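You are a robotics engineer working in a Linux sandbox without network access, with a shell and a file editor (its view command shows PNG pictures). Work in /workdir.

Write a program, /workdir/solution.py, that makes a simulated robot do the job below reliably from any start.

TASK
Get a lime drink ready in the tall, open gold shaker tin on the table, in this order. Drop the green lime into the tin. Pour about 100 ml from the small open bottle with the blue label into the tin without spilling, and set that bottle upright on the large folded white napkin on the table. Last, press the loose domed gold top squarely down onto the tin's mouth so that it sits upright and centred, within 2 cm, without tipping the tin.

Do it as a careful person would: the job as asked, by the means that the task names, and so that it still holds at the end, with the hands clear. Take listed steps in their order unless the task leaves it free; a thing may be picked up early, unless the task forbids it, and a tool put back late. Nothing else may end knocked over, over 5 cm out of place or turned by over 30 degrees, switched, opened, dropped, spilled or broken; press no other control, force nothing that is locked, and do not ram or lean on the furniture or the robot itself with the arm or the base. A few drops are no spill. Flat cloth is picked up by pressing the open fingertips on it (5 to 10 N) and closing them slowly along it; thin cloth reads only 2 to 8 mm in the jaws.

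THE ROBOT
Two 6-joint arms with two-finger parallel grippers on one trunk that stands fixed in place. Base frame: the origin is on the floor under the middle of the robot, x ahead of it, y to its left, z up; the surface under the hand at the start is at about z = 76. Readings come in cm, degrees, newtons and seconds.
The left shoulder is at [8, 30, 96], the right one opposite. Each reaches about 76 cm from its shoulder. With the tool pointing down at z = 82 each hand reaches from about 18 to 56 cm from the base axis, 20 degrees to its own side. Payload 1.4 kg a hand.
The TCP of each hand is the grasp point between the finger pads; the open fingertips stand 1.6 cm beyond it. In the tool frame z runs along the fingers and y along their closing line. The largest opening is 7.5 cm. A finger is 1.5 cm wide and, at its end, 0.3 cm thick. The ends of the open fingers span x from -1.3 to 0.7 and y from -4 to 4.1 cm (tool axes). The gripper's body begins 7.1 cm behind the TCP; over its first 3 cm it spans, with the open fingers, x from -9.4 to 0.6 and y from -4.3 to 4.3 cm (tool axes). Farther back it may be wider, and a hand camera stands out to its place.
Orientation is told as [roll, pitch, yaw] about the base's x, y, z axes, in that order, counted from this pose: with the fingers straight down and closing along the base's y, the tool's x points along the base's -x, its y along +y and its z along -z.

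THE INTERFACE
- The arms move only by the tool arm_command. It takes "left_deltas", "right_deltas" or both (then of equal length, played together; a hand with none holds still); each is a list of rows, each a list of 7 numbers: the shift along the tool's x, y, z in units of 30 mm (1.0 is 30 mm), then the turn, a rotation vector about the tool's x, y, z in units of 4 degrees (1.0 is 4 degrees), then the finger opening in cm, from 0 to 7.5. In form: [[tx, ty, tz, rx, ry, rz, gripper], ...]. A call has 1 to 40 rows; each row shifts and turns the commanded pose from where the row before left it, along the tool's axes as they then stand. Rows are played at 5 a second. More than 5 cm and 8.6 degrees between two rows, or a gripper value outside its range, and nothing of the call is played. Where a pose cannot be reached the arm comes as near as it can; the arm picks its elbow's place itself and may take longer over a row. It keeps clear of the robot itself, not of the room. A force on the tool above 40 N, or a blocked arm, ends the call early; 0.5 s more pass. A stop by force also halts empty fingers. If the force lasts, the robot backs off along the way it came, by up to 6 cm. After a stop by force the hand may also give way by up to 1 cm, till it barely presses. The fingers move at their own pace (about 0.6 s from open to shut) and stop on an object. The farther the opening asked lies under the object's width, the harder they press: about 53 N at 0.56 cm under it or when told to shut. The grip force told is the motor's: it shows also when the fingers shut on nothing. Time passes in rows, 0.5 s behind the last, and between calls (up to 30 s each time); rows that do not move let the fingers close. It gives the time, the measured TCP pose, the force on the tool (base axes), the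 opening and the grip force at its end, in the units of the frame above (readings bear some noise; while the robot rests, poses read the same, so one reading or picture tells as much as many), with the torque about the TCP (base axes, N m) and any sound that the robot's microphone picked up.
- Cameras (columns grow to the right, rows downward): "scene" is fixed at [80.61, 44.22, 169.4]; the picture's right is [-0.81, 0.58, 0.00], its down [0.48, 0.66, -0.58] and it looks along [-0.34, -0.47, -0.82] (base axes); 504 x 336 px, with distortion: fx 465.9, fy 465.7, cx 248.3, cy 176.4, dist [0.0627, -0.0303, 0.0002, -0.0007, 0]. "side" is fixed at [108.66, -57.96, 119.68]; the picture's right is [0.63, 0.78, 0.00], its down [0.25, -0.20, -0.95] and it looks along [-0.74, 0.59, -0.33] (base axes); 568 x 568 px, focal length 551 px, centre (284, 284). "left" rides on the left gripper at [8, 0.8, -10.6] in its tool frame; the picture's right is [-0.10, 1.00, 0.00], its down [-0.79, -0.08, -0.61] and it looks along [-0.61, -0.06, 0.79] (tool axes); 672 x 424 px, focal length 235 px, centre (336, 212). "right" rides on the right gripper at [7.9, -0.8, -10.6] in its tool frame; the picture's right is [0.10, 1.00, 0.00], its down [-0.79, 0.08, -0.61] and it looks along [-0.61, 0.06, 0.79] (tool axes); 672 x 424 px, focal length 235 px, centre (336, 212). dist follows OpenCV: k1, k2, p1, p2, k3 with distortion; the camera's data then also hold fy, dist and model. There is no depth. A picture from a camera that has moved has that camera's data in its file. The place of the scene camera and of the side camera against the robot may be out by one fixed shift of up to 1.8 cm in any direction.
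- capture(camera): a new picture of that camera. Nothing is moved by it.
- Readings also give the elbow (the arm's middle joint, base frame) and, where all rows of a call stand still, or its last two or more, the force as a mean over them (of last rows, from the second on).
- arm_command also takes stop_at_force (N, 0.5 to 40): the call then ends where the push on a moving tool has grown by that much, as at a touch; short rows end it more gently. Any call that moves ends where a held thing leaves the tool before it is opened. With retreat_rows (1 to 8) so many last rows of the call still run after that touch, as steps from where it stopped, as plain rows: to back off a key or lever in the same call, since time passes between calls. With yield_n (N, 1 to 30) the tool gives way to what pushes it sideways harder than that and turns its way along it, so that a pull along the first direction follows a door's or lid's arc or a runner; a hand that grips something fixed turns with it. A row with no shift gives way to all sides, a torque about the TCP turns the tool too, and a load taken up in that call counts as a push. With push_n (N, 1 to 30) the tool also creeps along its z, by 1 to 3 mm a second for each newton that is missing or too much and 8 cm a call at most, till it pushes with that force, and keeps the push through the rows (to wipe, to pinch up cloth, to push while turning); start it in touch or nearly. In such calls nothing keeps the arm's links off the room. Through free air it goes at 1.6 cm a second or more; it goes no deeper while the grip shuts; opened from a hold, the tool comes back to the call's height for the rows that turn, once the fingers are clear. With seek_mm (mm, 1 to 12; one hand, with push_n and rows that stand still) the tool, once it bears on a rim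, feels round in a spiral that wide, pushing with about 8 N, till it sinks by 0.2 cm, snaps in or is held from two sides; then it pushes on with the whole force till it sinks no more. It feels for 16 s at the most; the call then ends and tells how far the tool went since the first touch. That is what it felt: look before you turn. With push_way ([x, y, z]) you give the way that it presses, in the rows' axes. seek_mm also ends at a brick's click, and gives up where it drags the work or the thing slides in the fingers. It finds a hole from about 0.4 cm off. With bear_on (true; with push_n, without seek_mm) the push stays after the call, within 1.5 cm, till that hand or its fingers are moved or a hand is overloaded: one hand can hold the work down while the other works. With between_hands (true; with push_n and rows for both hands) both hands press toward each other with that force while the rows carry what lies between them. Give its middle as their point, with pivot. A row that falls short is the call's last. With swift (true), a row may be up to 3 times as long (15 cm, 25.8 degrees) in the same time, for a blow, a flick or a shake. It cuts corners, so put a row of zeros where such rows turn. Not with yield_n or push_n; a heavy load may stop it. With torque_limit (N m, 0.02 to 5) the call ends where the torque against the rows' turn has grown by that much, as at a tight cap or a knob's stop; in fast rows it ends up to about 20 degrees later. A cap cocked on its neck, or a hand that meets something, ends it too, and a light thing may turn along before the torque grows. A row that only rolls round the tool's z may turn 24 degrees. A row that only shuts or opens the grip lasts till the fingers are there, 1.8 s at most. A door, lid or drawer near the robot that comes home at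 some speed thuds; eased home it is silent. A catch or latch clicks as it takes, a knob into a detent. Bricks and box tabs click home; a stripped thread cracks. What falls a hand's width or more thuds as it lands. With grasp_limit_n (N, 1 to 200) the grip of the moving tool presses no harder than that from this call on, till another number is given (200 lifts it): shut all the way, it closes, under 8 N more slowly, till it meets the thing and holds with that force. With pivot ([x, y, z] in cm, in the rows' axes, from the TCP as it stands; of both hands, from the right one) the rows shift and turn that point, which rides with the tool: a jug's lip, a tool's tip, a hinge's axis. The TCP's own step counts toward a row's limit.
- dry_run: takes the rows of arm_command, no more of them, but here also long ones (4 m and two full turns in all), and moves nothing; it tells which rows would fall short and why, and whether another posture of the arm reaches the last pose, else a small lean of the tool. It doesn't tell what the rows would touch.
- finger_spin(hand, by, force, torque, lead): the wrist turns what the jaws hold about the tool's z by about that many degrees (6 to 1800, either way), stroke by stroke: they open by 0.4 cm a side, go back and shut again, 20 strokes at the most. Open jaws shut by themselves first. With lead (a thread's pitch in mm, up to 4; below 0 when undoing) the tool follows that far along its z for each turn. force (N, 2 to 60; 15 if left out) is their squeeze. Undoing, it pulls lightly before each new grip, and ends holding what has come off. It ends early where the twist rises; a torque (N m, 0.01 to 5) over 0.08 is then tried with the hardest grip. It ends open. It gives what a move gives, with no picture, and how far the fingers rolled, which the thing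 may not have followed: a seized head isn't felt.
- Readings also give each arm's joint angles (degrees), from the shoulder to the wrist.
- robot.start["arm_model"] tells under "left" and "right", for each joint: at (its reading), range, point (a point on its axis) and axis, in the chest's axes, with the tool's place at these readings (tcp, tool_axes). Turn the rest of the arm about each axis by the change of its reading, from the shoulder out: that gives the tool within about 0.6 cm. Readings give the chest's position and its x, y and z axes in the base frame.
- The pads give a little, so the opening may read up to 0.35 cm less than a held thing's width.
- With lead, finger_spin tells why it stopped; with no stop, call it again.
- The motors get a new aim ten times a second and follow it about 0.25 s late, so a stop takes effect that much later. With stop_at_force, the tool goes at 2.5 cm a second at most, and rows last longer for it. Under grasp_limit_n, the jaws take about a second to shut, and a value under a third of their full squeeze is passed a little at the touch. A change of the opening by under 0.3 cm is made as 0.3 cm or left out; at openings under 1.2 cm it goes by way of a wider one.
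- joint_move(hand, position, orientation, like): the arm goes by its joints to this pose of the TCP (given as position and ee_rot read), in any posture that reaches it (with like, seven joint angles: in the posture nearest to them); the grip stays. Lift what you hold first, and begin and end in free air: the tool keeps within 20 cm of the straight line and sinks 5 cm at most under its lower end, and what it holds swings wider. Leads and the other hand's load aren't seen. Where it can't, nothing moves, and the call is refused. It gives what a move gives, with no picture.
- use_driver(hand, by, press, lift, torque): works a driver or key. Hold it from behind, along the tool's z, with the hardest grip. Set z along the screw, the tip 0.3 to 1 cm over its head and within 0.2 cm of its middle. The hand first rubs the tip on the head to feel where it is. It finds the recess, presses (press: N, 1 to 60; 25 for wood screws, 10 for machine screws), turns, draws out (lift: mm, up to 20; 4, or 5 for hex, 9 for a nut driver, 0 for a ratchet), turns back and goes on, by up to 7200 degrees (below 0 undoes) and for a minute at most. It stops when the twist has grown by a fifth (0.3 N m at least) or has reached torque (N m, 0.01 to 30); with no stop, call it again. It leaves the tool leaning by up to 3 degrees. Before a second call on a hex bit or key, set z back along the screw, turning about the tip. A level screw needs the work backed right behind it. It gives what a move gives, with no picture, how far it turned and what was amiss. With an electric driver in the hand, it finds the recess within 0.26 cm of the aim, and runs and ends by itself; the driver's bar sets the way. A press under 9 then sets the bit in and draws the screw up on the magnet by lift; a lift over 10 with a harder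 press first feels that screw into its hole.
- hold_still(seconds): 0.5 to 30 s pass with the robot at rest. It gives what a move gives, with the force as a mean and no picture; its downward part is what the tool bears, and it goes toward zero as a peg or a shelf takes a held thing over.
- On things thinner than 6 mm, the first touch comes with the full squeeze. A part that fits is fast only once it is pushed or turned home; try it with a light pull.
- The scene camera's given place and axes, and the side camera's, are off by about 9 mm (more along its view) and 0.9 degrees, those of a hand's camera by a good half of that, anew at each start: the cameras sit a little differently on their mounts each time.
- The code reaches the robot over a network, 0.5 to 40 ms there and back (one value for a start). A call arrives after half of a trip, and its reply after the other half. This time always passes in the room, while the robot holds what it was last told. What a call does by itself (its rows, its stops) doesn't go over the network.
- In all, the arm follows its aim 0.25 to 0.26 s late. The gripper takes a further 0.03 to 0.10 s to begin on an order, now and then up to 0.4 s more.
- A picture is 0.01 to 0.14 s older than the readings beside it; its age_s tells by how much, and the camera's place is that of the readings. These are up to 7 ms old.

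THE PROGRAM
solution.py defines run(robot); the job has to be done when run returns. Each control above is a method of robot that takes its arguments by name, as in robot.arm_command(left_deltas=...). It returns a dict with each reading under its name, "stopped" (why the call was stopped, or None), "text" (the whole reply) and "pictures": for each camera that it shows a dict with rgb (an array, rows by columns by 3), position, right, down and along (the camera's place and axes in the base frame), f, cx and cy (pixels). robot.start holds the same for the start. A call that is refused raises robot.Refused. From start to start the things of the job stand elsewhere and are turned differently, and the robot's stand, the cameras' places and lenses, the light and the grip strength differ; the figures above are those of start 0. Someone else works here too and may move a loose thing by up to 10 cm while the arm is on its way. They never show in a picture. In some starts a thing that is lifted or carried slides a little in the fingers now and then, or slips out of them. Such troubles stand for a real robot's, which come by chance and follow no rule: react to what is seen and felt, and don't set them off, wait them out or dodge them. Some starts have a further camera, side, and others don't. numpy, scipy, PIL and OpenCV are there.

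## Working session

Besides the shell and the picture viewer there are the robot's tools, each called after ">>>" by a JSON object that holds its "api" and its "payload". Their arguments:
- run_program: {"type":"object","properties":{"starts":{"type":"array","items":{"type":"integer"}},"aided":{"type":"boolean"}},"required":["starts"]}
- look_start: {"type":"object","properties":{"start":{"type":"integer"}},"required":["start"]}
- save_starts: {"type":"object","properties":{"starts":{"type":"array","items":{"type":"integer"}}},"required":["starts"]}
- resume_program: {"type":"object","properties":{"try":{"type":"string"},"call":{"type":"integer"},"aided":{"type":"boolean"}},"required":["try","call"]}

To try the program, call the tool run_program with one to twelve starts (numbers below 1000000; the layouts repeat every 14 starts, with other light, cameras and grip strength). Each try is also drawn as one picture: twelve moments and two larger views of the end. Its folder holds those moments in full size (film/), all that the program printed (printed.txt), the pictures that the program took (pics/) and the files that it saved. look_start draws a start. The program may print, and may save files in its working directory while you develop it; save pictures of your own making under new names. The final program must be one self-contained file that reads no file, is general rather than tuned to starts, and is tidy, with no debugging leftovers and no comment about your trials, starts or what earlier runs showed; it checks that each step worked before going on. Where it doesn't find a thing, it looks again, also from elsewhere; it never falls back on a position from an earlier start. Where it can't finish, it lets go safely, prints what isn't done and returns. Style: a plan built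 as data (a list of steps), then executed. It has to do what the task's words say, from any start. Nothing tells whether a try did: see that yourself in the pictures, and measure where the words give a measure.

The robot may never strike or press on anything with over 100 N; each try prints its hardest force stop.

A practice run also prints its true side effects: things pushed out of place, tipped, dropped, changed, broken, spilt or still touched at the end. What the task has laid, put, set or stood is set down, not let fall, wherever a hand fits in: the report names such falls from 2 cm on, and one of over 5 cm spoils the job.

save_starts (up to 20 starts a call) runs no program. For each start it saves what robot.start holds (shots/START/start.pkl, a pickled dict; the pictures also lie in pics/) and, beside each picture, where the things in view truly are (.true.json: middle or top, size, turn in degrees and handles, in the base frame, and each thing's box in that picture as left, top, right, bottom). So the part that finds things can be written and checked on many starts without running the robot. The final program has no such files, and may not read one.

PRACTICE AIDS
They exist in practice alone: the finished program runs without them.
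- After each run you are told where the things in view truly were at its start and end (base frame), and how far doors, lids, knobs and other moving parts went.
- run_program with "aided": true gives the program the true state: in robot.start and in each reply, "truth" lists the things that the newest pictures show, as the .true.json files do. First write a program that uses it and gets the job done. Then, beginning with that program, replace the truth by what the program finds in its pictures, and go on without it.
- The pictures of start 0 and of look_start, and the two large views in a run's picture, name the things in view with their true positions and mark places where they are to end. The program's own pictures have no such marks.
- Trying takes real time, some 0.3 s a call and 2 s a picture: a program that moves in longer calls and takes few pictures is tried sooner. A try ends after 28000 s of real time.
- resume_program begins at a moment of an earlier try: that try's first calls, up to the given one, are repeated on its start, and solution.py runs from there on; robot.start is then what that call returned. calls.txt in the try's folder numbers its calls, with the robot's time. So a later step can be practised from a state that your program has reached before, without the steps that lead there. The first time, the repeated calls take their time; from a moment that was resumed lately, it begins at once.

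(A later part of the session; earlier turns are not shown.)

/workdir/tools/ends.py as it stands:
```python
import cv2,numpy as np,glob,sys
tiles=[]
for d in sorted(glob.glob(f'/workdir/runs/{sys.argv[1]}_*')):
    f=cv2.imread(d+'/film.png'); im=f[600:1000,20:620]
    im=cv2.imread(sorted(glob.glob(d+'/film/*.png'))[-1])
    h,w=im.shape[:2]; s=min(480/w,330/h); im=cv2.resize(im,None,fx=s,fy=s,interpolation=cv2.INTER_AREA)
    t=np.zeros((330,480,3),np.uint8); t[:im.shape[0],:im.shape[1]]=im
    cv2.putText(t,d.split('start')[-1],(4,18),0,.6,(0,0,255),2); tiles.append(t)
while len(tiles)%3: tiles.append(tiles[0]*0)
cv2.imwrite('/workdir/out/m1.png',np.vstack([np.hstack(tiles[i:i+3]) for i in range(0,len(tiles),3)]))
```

View /workdir/out/m2.png

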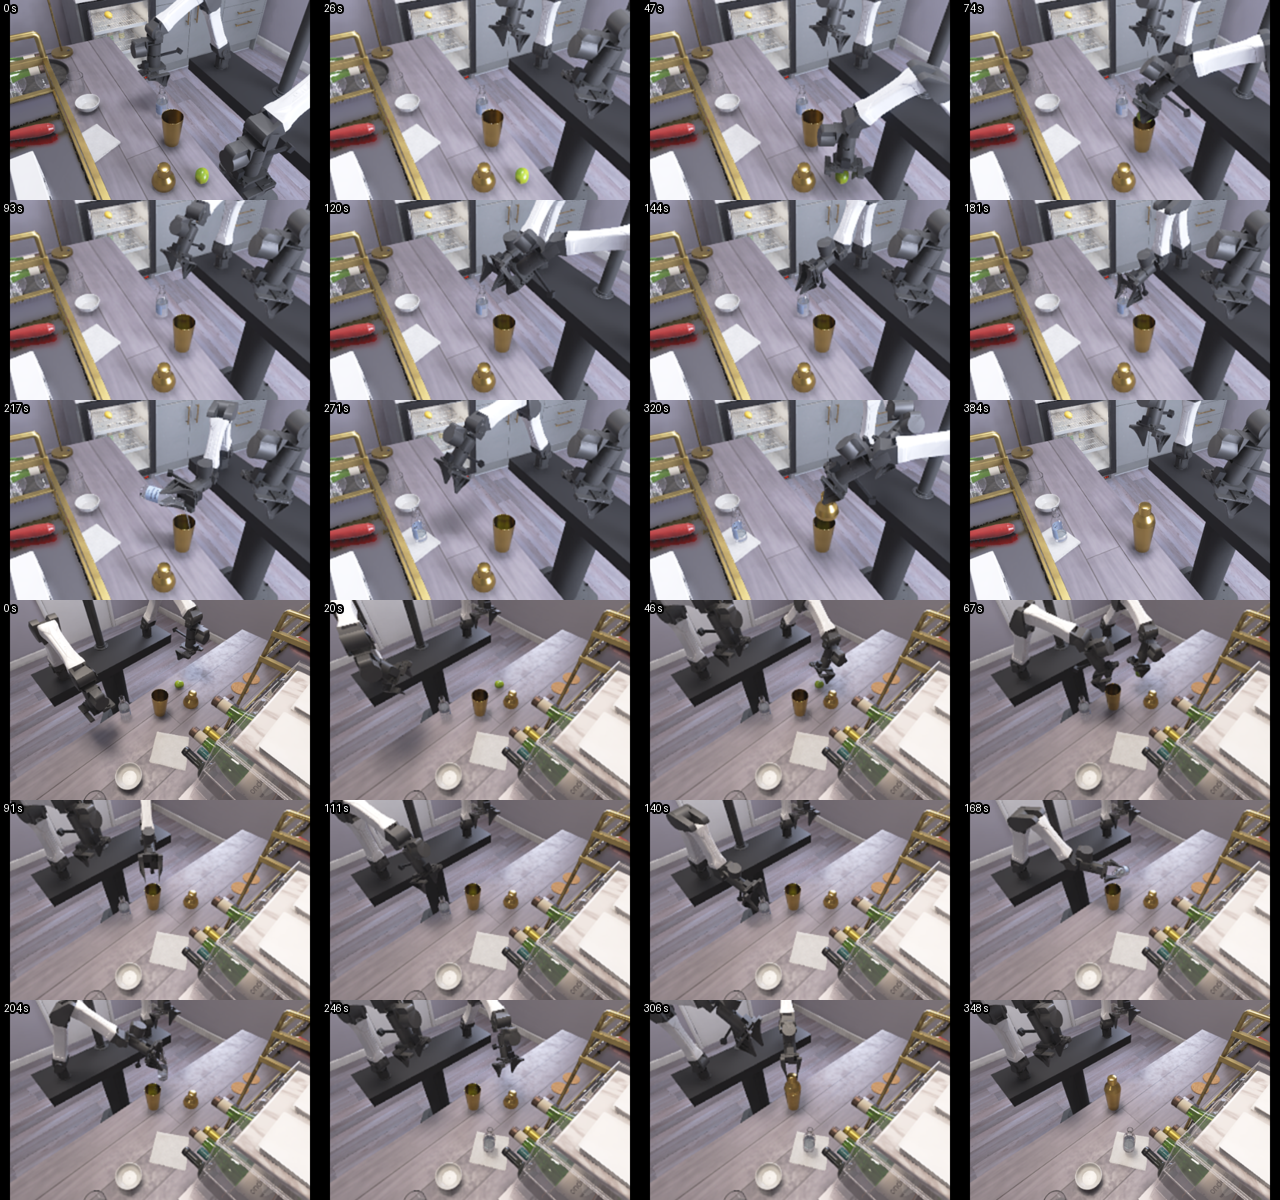

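View /workdir/out/m1.png

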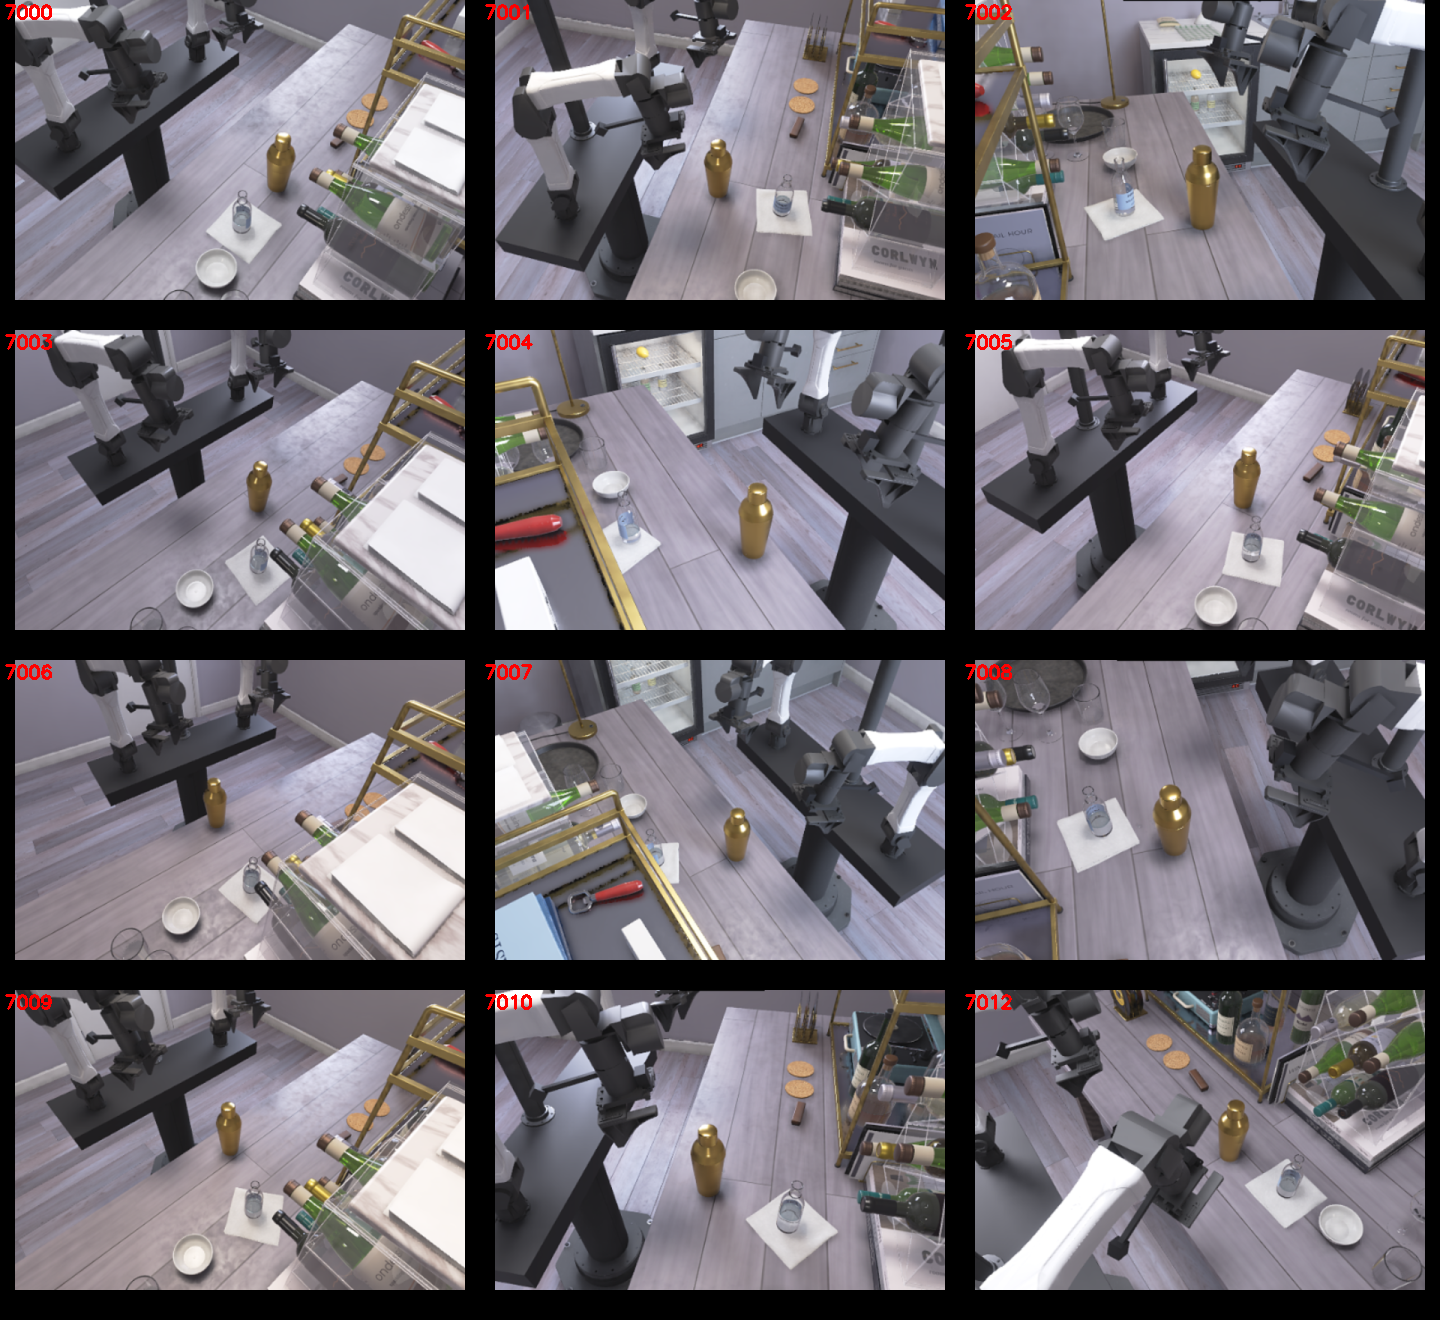

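>>> {"api": "run_program", "payload": {"starts": [7011,7013,31415,92653,158979,323846,264338,327950,288419,716939,937510,582097]}}

```text
start 7011: the program ran to its end; ended at 317 s after 207 calls; force stops 0; side effects: none; picture: runs/054_start7011/film.png
truly, at the start (base frame, cm): lime middle [41.0, 21.6, 78.3], turned 139.0 degrees; cocktail shaker middle [45.5, 0.6, 83.1], turned -18.0 degrees; soda water bottle middle [39.6, -24.8, 84.1], turned -121.0 degrees; folded napkin middle [63.7, -8.5, 76.3], turned -147.0 degrees; shaker top middle [62.9, 10.5, 80.6], turned -78.0 degrees; record brush middle [69.0, 30.0, 77.1], turned -98.0 degrees; coaster middle [69.0, 44.0, 76.3], turned -80.0 degrees; dip dish middle [67.0, -36.0, 78.0], turned -90.0 degrees; coaster middle [69.0, 56.0, 76.3], turned -90.0 degrees; middle table drawer middle [56.3, 0.0, 63.9], slid to 0.0 (shut 0.0, open 33.0); tumbler middle [68.0, -51.0, 80.6], turned -90.0 degrees
truly, at the end (base frame, cm): lime middle [45.6, 0.7, 79.5], turned 149.0 degrees; cocktail shaker middle [45.5, 0.6, 83.1], turned -18.0 degrees; soda water bottle middle [62.9, -8.9, 84.7], turned -144.0 degrees; folded napkin middle [63.7, -8.5, 76.3], turned -147.0 degrees; shaker top middle [45.5, 0.6, 93.8], turned -96.0 degrees
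truly, parts that move: middle table drawer slides from 0 (shut) to 330 (open) mm: 0 at the start, 0 to 0 on the way, 0 at the end
About 97 of 149 ml have been poured.
The drink is ready.

start 7013: the program ran to its end; ended at 390 s after 237 calls; force stops 0; side effects: none; picture: runs/054_start7013/film.png
truly, at the start (base frame, cm): lime middle [46.3, 1.1, 78.3], turned -50.0 degrees; cocktail shaker middle [54.8, -16.9, 83.1], turned -38.0 degrees; soda water bottle middle [54.6, -33.0, 84.1], turned 8.0 degrees; folded napkin middle [78.1, -19.0, 76.3], turned 83.0 degrees; shaker top middle [51.1, 18.5, 80.6], turned 154.0 degrees; dip dish middle [72.0, -41.0, 78.0], turned -90.0 degrees; record brush middle [74.0, 25.0, 77.1], turned -98.0 degrees; coaster middle [74.0, 39.0, 76.3], turned -80.0 degrees; tumbler middle [73.0, -56.0, 80.6], turned -90.0 degrees
truly, at the end (base frame, cm): lime middle [57.7, -11.5, 79.3], turned -79.0 degrees; cocktail shaker middle [57.9, -11.5, 83.1], turned -39.0 degrees; soda water bottle middle [76.3, -19.3, 84.7], turned 34.0 degrees; folded napkin middle [78.1, -19.0, 76.3], turned 83.0 degrees; shaker top middle [57.9, -11.4, 93.8], turned 122.0 degrees
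truly, parts that move: middle table drawer slides from 0 (shut) to 330 (open) mm: 0 at the start, 0 to 0 on the way, 0 at the end; right table drawer slides from 0 (shut) to 330 (open) mm: 0 at the start, 0 to 0 on the way, 0 at the end; left table drawer slides from 0 (shut) to 330 (open) mm: 0 at the start, 0 to 0 on the way, 0 at the end
Could not yet drop the lime into the tin: the tin is no longer where it was.
About 100 of 156 ml have been poured.
The drink is ready.

start 31415: the program ran to its end; ended at 336 s after 211 calls; force stops 0; side effects: none; picture: runs/054_start31415/film.png
truly, at the start (base frame, cm): lime middle [46.3, 1.1, 78.3], turned -50.0 degrees; cocktail shaker middle [54.8, -16.9, 83.1], turned -38.0 degrees; soda water bottle middle [54.6, -33.0, 84.1], turned 8.0 degrees; folded napkin middle [78.1, -19.0, 76.3], turned 83.0 degrees; shaker top middle [51.1, 18.5, 80.6], turned 154.0 degrees; dip dish middle [72.0, -41.0, 78.0], turned -90.0 degrees; record brush middle [74.0, 25.0, 77.1], turned -98.0 degrees; coaster middle [74.0, 39.0, 76.3], turned -80.0 degrees; tumbler middle [73.0, -56.0, 80.6], turned -90.0 degrees
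truly, at the end (base frame, cm): lime middle [54.8, -17.0, 79.5], turned -69.0 degrees; cocktail shaker middle [54.8, -17.0, 83.1], turned -38.0 degrees; soda water bottle middle [77.0, -19.4, 84.7], turned 38.0 degrees; folded napkin middle [78.1, -19.0, 76.3], turned 83.0 degrees; shaker top middle [54.8, -17.1, 93.8], turned 123.0 degrees
truly, parts that move: middle table drawer slides from 0 (shut) to 330 (open) mm: 0 at the start, 0 to 0 on the way, 0 at the end; right table drawer slides from 0 (shut) to 330 (open) mm: 0 at the start, 0 to 0 on the way, 0 at the end
About 98 of 148 ml have been poured.
The drink is ready.

start 92653: the program ran to its end; ended at 333 s after 216 calls; force stops 0; side effects: none; picture: runs/054_start92653/film.png
truly, at the start (base frame, cm): lime middle [34.3, 17.2, 78.3], turned -102.0 degrees; cocktail shaker middle [43.4, -4.8, 83.1], turned 151.0 degrees; soda water bottle middle [32.1, -24.5, 84.1], turned 22.0 degrees; folded napkin middle [65.0, -7.2, 76.3], turned 102.0 degrees; shaker top middle [48.9, 22.8, 80.6], turned -60.0 degrees; dip dish middle [62.0, -36.0, 78.0], turned -90.0 degrees; record brush middle [64.0, 30.0, 77.1], turned -98.0 degrees; coaster middle [64.0, 44.0, 76.3], turned -80.0 degrees; tumbler middle [63.0, -51.0, 80.6], turned -90.0 degrees; coaster middle [64.0, 56.0, 76.3], turned -90.0 degrees; wine glass middle [76.0, -46.0, 86.2], turned -90.0 degrees; foil capsule middle [76.9, -17.9, 97.9], turned 90.0 degrees; screw cap middle [77.1, -10.3, 90.0], turned 90.0 degrees; whisky bottle middle [83.5, 26.5, 91.1], turned -102.0 degrees; whisky bottle middle [83.0, 38.5, 94.3], turned -80.0 degrees
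truly, at the end (base frame, cm): lime middle [43.5, -4.8, 79.7], turned -66.0 degrees; cocktail shaker middle [43.4, -4.8, 83.1], turned 150.0 degrees; soda water bottle middle [64.2, -7.5, 84.7], turned -9.0 degrees; folded napkin middle [65.0, -7.2, 76.3], turned 102.0 degrees; shaker top middle [43.4, -4.9, 93.8], turned -93.0 degrees
truly, parts that move: middle table drawer slides from 0 (shut) to 330 (open) mm: 0 at the start, 0 to 0 on the way, 0 at the end
About 99 of 208 ml have been poured.
The drink is ready.

start 158979: the program ran to its end; ended at 352 s after 219 calls; force stops 0; side effects: none; picture: runs/054_start158979/film.png
truly, at the start (base frame, cm): lime middle [48.7, 18.7, 78.3], turned -115.0 degrees; cocktail shaker middle [54.8, -2.7, 83.1], turned 158.0 degrees; soda water bottle middle [44.9, -18.0, 84.1], turned -142.0 degrees; folded napkin middle [74.2, -13.9, 76.3], turned 125.0 degrees; shaker top middle [62.0, 14.1, 80.6], turned 2.0 degrees; dip dish middle [72.0, -36.0, 78.0], turned -90.0 degrees; record brush middle [74.0, 30.0, 77.1], turned -98.0 degrees; coaster middle [74.0, 44.0, 76.3], turned -80.0 degrees; tumbler middle [73.0, -51.0, 80.6], turned -90.0 degrees; coaster middle [74.0, 56.0, 76.3], turned -90.0 degrees
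truly, at the end (base frame, cm): lime middle [54.8, -2.8, 79.1], turned -61.0 degrees; cocktail shaker middle [54.8, -2.8, 83.1], turned 157.0 degrees; soda water bottle middle [73.3, -14.0, 84.7], turned -146.0 degrees; folded napkin middle [74.2, -13.9, 76.3], turned 125.0 degrees; shaker top middle [54.8, -2.9, 93.8], turned -15.0 degrees
truly, parts that move: middle table drawer slides from 0 (shut) to 330 (open) mm: 0 at the start, 0 to 0 on the way, 0 at the end; left table drawer slides from 0 (shut) to 330 (open) mm: 0 at the start, 0 to 0 on the way, 0 at the end
About 100 of 147 ml have been poured.
The drink is ready.

start 323846: the program ran to its end; ended at 377 s after 229 calls; force stops 0; side effects: none; picture: runs/054_start323846/film.png
truly, at the start (base frame, cm): lime middle [47.6, 23.5, 78.3], turned 35.0 degrees; cocktail shaker middle [63.9, -0.4, 83.1], turned -165.0 degrees; soda water bottle middle [49.5, -4.2, 84.1], turned 161.0 degrees; folded napkin middle [69.0, -20.0, 76.3], turned -90.0 degrees; shaker top middle [66.0, 14.2, 80.6], turned 142.0 degrees; dip dish middle [72.0, -36.0, 78.0], turned -90.0 degrees; record brush middle [74.0, 30.0, 77.1], turned -98.0 degrees; coaster middle [74.0, 44.0, 76.3], turned -80.0 degrees; tumbler middle [73.0, -51.0, 80.6], turned -90.0 degrees; coaster middle [74.0, 56.0, 76.3], turned -90.0 degrees
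truly, at the end (base frame, cm): lime middle [64.0, 0.0, 79.7], turned -1.0 degrees; cocktail shaker middle [64.0, -0.4, 83.1], turned -165.0 degrees; soda water bottle middle [67.9, -20.1, 84.7], turned 139.0 degrees; folded napkin middle [69.0, -20.0, 76.3], turned -90.0 degrees; shaker top middle [64.0, -0.4, 93.8], turned 138.0 degrees
truly, parts that move: middle table drawer slides from 0 (shut) to 330 (open) mm: 0 at the start, 0 to 0 on the way, 0 at the end; left table drawer slides from 0 (shut) to 330 (open) mm: 0 at the start, 0 to 0 on the way, 0 at the end; right table drawer slides from 0 (shut) to 330 (open) mm: 0 at the start, 0 to 0 on the way, 0 at the end
About 102 of 200 ml have been poured.
Could not yet press the top onto the tin: the top is no longer where it was.
The drink is ready.

start 264338: the program ran to its end; ended at 319 s after 209 calls; force stops 0; side effects: none; picture: runs/054_start264338/film.png
truly, at the start (base frame, cm): lime middle [47.3, 15.7, 78.3], turned -131.0 degrees; cocktail shaker middle [48.0, -4.9, 83.1], turned -146.0 degrees; soda water bottle middle [44.0, -20.9, 84.1], turned 54.0 degrees; folded napkin middle [77.0, -18.6, 76.3], turned -161.0 degrees; shaker top middle [60.0, 10.7, 80.6], turned -174.0 degrees; dip dish middle [72.0, -41.0, 78.0], turned -90.0 degrees; record brush middle [74.0, 25.0, 77.1], turned -98.0 degrees; coaster middle [74.0, 39.0, 76.3], turned -80.0 degrees; middle table drawer middle [61.3, -5.0, 63.9], slid to 0.0 (shut 0.0, open 33.0); coaster middle [74.0, 51.0, 76.3], turned -90.0 degrees; tumbler middle [73.0, -56.0, 80.6], turned -90.0 degrees
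truly, at the end (base frame, cm): lime middle [47.8, -5.0, 79.8], turned 132.0 degrees; cocktail shaker middle [48.0, -4.9, 83.1], turned -146.0 degrees; soda water bottle middle [73.1, -18.9, 84.7], turned 53.0 degrees; folded napkin middle [77.0, -18.6, 76.3], turned -160.0 degrees; shaker top middle [48.0, -5.0, 93.8], turned 157.0 degrees
truly, parts that move: middle table drawer slides from 0 (shut) to 330 (open) mm: 0 at the start, 0 to 0 on the way, 0 at the end; left table drawer slides from 0 (shut) to 330 (open) mm: 0 at the start, 0 to 0 on the way, 0 at the end
About 107 of 198 ml have been poured.
The drink is ready.

start 327950: the program ran to its end; ended at 395 s after 239 calls; force stops 0; side effects: none; picture: runs/054_start327950/film.png
truly, at the start (base frame, cm): lime middle [51.0, 6.4, 78.3], turned 76.0 degrees; cocktail shaker middle [62.5, 4.5, 83.1], turned 108.0 degrees; soda water bottle middle [48.7, -12.5, 84.1], turned 171.0 degrees; folded napkin middle [64.0, -15.0, 76.3], turned -90.0 degrees; shaker top middle [44.0, 29.8, 80.6], turned -12.0 degrees; dip dish middle [67.0, -31.0, 78.0], turned -90.0 degrees; record brush middle [69.0, 35.0, 77.1], turned -98.0 degrees; tumbler middle [68.0, -46.0, 80.6], turned -90.0 degrees; coaster middle [69.0, 49.0, 76.3], turned -80.0 degrees; wine glass middle [81.0, -41.0, 86.2], turned -90.0 degrees; coaster middle [69.0, 61.0, 76.3], turned -90.0 degrees
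truly, at the end (base frame, cm): lime middle [62.6, 4.5, 79.5], turned 96.0 degrees; cocktail shaker middle [62.5, 4.5, 83.1], turned 108.0 degrees; soda water bottle middle [63.2, -15.2, 84.7], turned 163.0 degrees; folded napkin middle [64.0, -15.0, 76.3], turned -90.0 degrees; shaker top middle [62.5, 4.4, 93.8], turned -37.0 degrees
truly, parts that move: middle table drawer slides from 0 (shut) to 330 (open) mm: 0 at the start, 0 to 0 on the way, 0 at the end
About 100 of 146 ml have been poured.
The drink is ready.

start 288419: the program ran to its end; ended at 344 s after 217 calls; force stops 0; side effects: none; picture: runs/054_start288419/film.png
truly, at the start (base frame, cm): lime middle [41.1, -1.5, 78.3], turned 95.0 degrees; cocktail shaker middle [59.3, 4.1, 83.1], turned -19.0 degrees; soda water bottle middle [52.2, -25.5, 84.1], turned 156.0 degrees; folded napkin middle [72.8, -14.3, 76.3], turned 109.0 degrees; shaker top middle [49.4, 23.8, 80.6], turned -28.0 degrees; dip dish middle [72.0, -36.0, 78.0], turned -90.0 degrees; record brush middle [74.0, 30.0, 77.1], turned -98.0 degrees; coaster middle [74.0, 44.0, 76.3], turned -80.0 degrees; tumbler middle [73.0, -51.0, 80.6], turned -90.0 degrees; coaster middle [74.0, 56.0, 76.3], turned -90.0 degrees
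truly, at the end (base frame, cm): lime middle [59.4, 4.0, 79.6], turned 49.0 degrees; cocktail shaker middle [59.3, 4.1, 83.1], turned -19.0 degrees; soda water bottle middle [72.0, -14.5, 84.7], turned 148.0 degrees; folded napkin middle [72.8, -14.3, 76.3], turned 109.0 degrees; shaker top middle [59.4, 4.0, 93.8], turned -45.0 degrees
truly, parts that move: middle table drawer slides from 0 (shut) to 330 (open) mm: 0 at the start, 0 to 0 on the way, 0 at the end; right table drawer slides from 0 (shut) to 330 (open) mm: 0 at the start, 0 to 0 on the way, 0 at the end; left table drawer slides from 0 (shut) to 330 (open) mm: 0 at the start, 0 to 0 on the way, 0 at the end
About 98 of 203 ml have been poured.
The drink is ready.

start 716939: the program ran to its end; ended at 426 s after 260 calls; force stops 0; side effects: none; picture: runs/054_start716939/film.png
truly, at the start (base frame, cm): lime middle [46.3, 1.1, 78.3], turned -50.0 degrees; cocktail shaker middle [54.8, -16.9, 83.1], turned -38.0 degrees; soda water bottle middle [54.6, -33.0, 84.1], turned 8.0 degrees; folded napkin middle [78.1, -19.0, 76.3], turned 83.0 degrees; shaker top middle [51.1, 18.5, 80.6], turned 154.0 degrees; dip dish middle [72.0, -41.0, 78.0], turned -90.0 degrees; record brush middle [74.0, 25.0, 77.1], turned -98.0 degrees; coaster middle [74.0, 39.0, 76.3], turned -80.0 degrees; coaster middle [74.0, 51.0, 76.3], turned -90.0 degrees; tumbler middle [73.0, -56.0, 80.6], turned -90.0 degrees
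truly, at the end (base frame, cm): lime middle [54.8, -17.1, 79.4], turned -54.0 degrees; cocktail shaker middle [54.8, -17.0, 83.1], turned -38.0 degrees; soda water bottle middle [77.1, -19.5, 84.7], turned 35.0 degrees; folded napkin middle [78.1, -19.0, 76.3], turned 83.0 degrees; shaker top middle [54.9, -17.0, 93.8], turned 121.0 degrees
truly, parts that move: middle table drawer slides from 0 (shut) to 330 (open) mm: 0 at the start, 0 to 0 on the way, 0 at the end; right table drawer slides from 0 (shut) to 330 (open) mm: 0 at the start, 0 to 0 on the way, 0 at the end; left table drawer slides from 0 (shut) to 330 (open) mm: 0 at the start, 0 to 0 on the way, 0 at the end
About 92 of 159 ml have been poured.
The drink is ready.

start 937510: the program ran to its end; ended at 396 s after 252 calls; force stops 0; side effects: none; picture: runs/054_start937510/film.png
truly, at the start (base frame, cm): lime middle [51.0, 6.4, 78.3], turned 76.0 degrees; cocktail shaker middle [62.5, 4.5, 83.1], turned 108.0 degrees; soda water bottle middle [48.7, -12.5, 84.1], turned 171.0 degrees; folded napkin middle [64.0, -15.0, 76.3], turned -90.0 degrees; shaker top middle [44.0, 29.8, 80.6], turned -12.0 degrees; dip dish middle [67.0, -31.0, 78.0], turned -90.0 degrees; record brush middle [69.0, 35.0, 77.1], turned -98.0 degrees; tumbler middle [68.0, -46.0, 80.6], turned -90.0 degrees; coaster middle [69.0, 49.0, 76.3], turned -80.0 degrees; wine glass middle [81.0, -41.0, 86.2], turned -90.0 degrees; coaster middle [69.0, 61.0, 76.3], turned -90.0 degrees
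truly, at the end (base frame, cm): lime middle [62.8, 4.5, 79.5], turned 89.0 degrees; cocktail shaker middle [62.5, 4.6, 83.1], turned 107.0 degrees; soda water bottle middle [64.2, -14.8, 84.7], turned 178.0 degrees; folded napkin middle [64.0, -15.0, 76.3], turned -90.0 degrees; shaker top middle [62.6, 4.5, 93.8], turned -40.0 degrees
truly, parts that move: middle table drawer slides from 0 (shut) to 330 (open) mm: 0 at the start, 0 to 0 on the way, 0 at the end
Could not yet pour 100 ml into the tin: stopped in row 8 (right hand): the held thing left the tool; the commanded pose is now the measured one.
About 101 of 202 ml have been poured.
The drink is ready.

start 582097: the program ran to its end; ended at 387 s after 229 calls; force stops 0; side effects: none; picture: runs/054_start582097/film.png
truly, at the start (base frame, cm): lime middle [41.1, -1.5, 78.3], turned 95.0 degrees; cocktail shaker middle [59.3, 4.1, 83.1], turned -19.0 degrees; soda water bottle middle [52.2, -25.5, 84.1], turned 156.0 degrees; folded napkin middle [72.8, -14.3, 76.3], turned 109.0 degrees; shaker top middle [49.4, 23.8, 80.6], turned -28.0 degrees; dip dish middle [72.0, -36.0, 78.0], turned -90.0 degrees; record brush middle [74.0, 30.0, 77.1], turned -98.0 degrees; coaster middle [74.0, 44.0, 76.3], turned -80.0 degrees; tumbler middle [73.0, -51.0, 80.6], turned -90.0 degrees
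truly, at the end (base frame, cm): lime middle [62.8, 10.8, 79.5], turned 51.0 degrees; cocktail shaker middle [62.7, 10.8, 83.1], turned -19.0 degrees; soda water bottle middle [72.1, -14.4, 84.7], turned 149.0 degrees; folded napkin middle [72.8, -14.3, 76.3], turned 109.0 degrees; shaker top middle [62.7, 10.7, 93.8], turned -35.0 degrees
truly, parts that move: middle table drawer slides from 0 (shut) to 330 (open) mm: 0 at the start, 0 to 0 on the way, 0 at the end; right table drawer slides from 0 (shut) to 330 (open) mm: 0 at the start, 0 to 0 on the way, 0 at the end; left table drawer slides from 0 (shut) to 330 (open) mm: 0 at the start, 0 to 0 on the way, 0 at the end
About 101 of 174 ml have been poured.
The drink is ready.
```

```bash
cd /workdir && python3 tools/ends.py 054; for s in 716939 31415; do echo $s; grep -i "hold_still" runs/054_start$s/calls.txt | cut -c1-60 | tr '\n' ';' | cut -c1-700; echo; done; grep -c . runs/054_start716939/calls.txt; tail -3 runs/054_start716939/calls.txt | cut -c1-200; md5sum solution.py runs/054_start716939/solution.py
```

```text
716939
147 245.8 s hold_still;149 249.7 s hold_still;151 253.3 s hold_still;152 256.8 s hold_still;155 265.4 s hold_still;158 268.3 s hold_still;

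31415
104 171.1 s hold_still;106 175.1 s hold_still;108 178.8 s hold_still;109 182.3 s hold_still;112 191.1 s hold_still;115 194.2 s hold_still;

260
258 421.2 s arm_command
259 421.2 s capture
260 425.7 s arm_command
47cc2da34576b5ada1135cfd0dec42a6  solution.py
47cc2da34576b5ada1135cfd0dec42a6  runs/054_start716939/solution.py
```

View /workdir/out/m1.png

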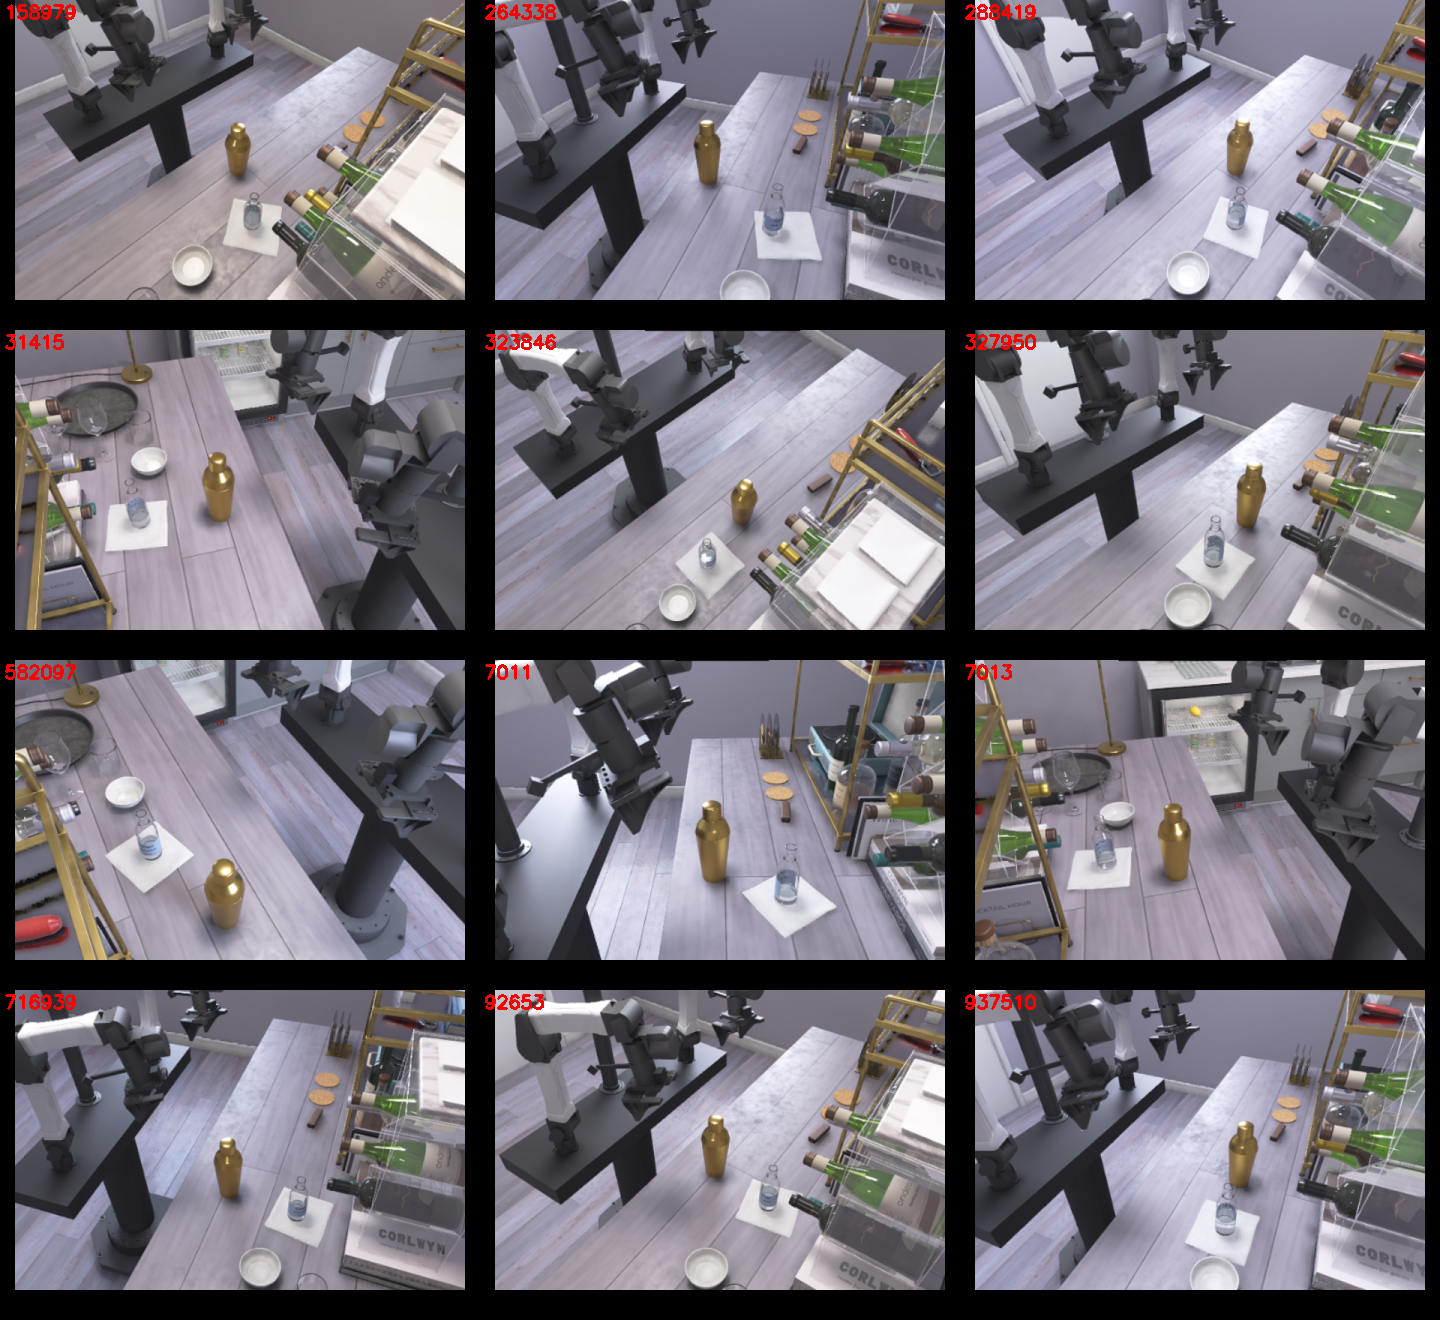

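View /workdir/runs/054_start716939/film.png

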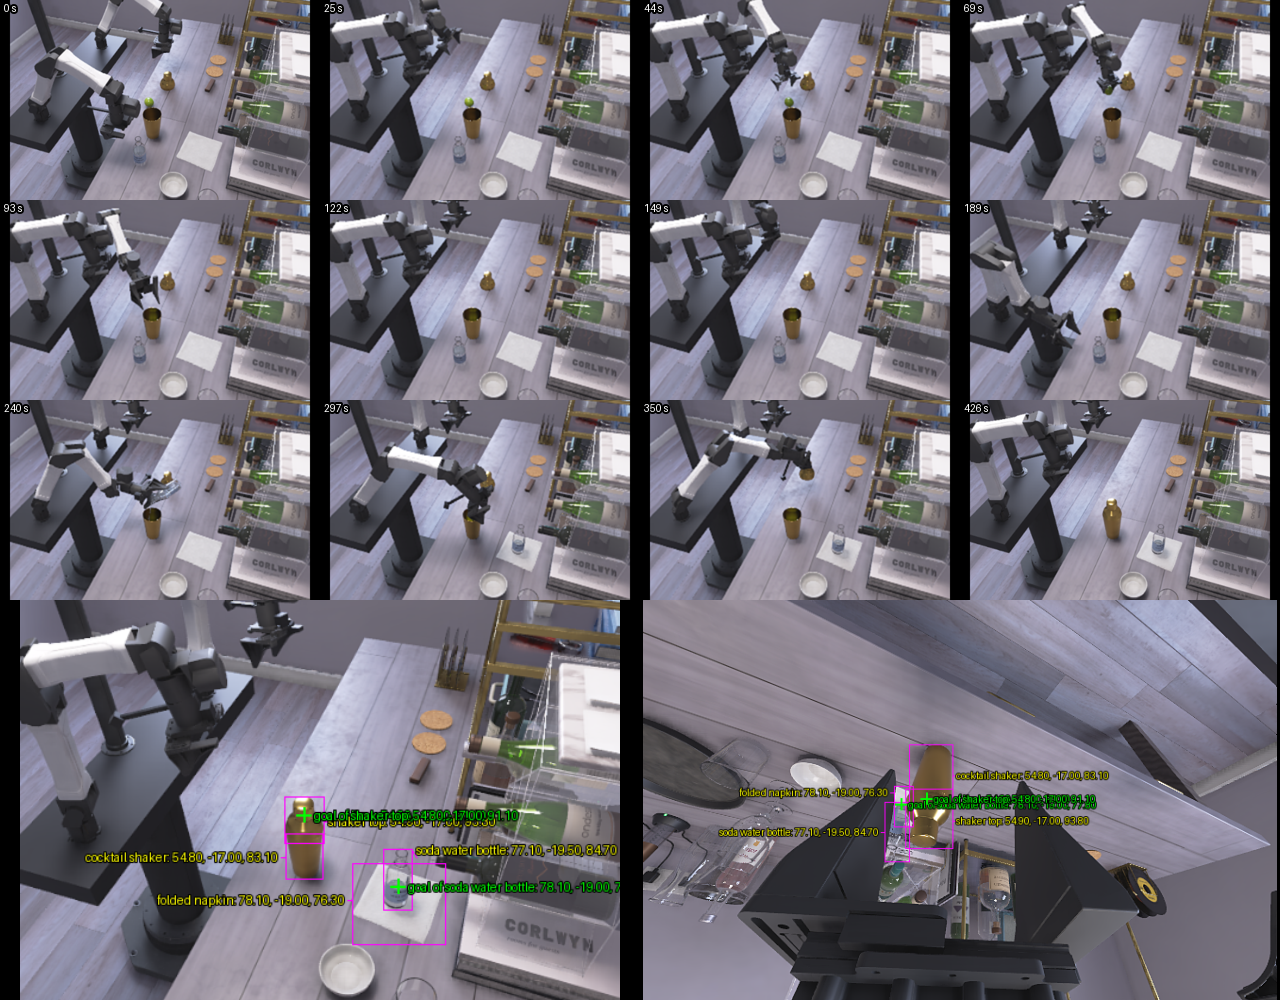

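```bash
cd /workdir && md5sum solution.py runs/053_start7000/solution.py runs/054_start582097/solution.py && grep -nE "open\(|pickle|imread|imwrite|np\.load|truth|DEBUG|DBG|sleep|trial|layout" solution.py; echo "grep rc $?"; grep -nE "^(import|from) " solution.py; grep -n "print(" solution.py; python3 -c "import ast;ast.parse(open('solution.py').read());print('ok')"; cat runs/05[34]_*/printed.txt | grep -oE "About [0-9]+" | sort -k2 -n | sed -n '1p;$p'; grep -l "left the tool" runs/05[34]_*/printed.txt
```

```text
47cc2da34576b5ada1135cfd0dec42a6  solution.py
47cc2da34576b5ada1135cfd0dec42a6  runs/053_start7000/solution.py
47cc2da34576b5ada1135cfd0dec42a6  runs/054_start582097/solution.py
grep rc 1
8:import itertools
9:from collections import Counter
10:from collections.abc import Callable
11:from contextlib import suppress
12:from dataclasses import dataclass
13:from functools import lru_cache
15:import cv2
16:import numpy as np
17:from scipy.linalg import block_diag
18:from scipy.ndimage import uniform_filter1d
19:from scipy.spatial.distance import cdist
20:from scipy.spatial.transform import Rotation
1631:        print(f"About {self.poured:.0f} of {self.full:.0f} ml have been poured.")
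1802:            print(f"Could not yet {step.goal}: {trouble}.")
1815:    print(f"Not done: {'; '.join(step.goal for step in undone)}." if undone else "The drink is ready.")
ok
About 92
About 109
runs/053_start7002/printed.txt
runs/053_start7004/printed.txt
runs/054_start937510/printed.txt
```

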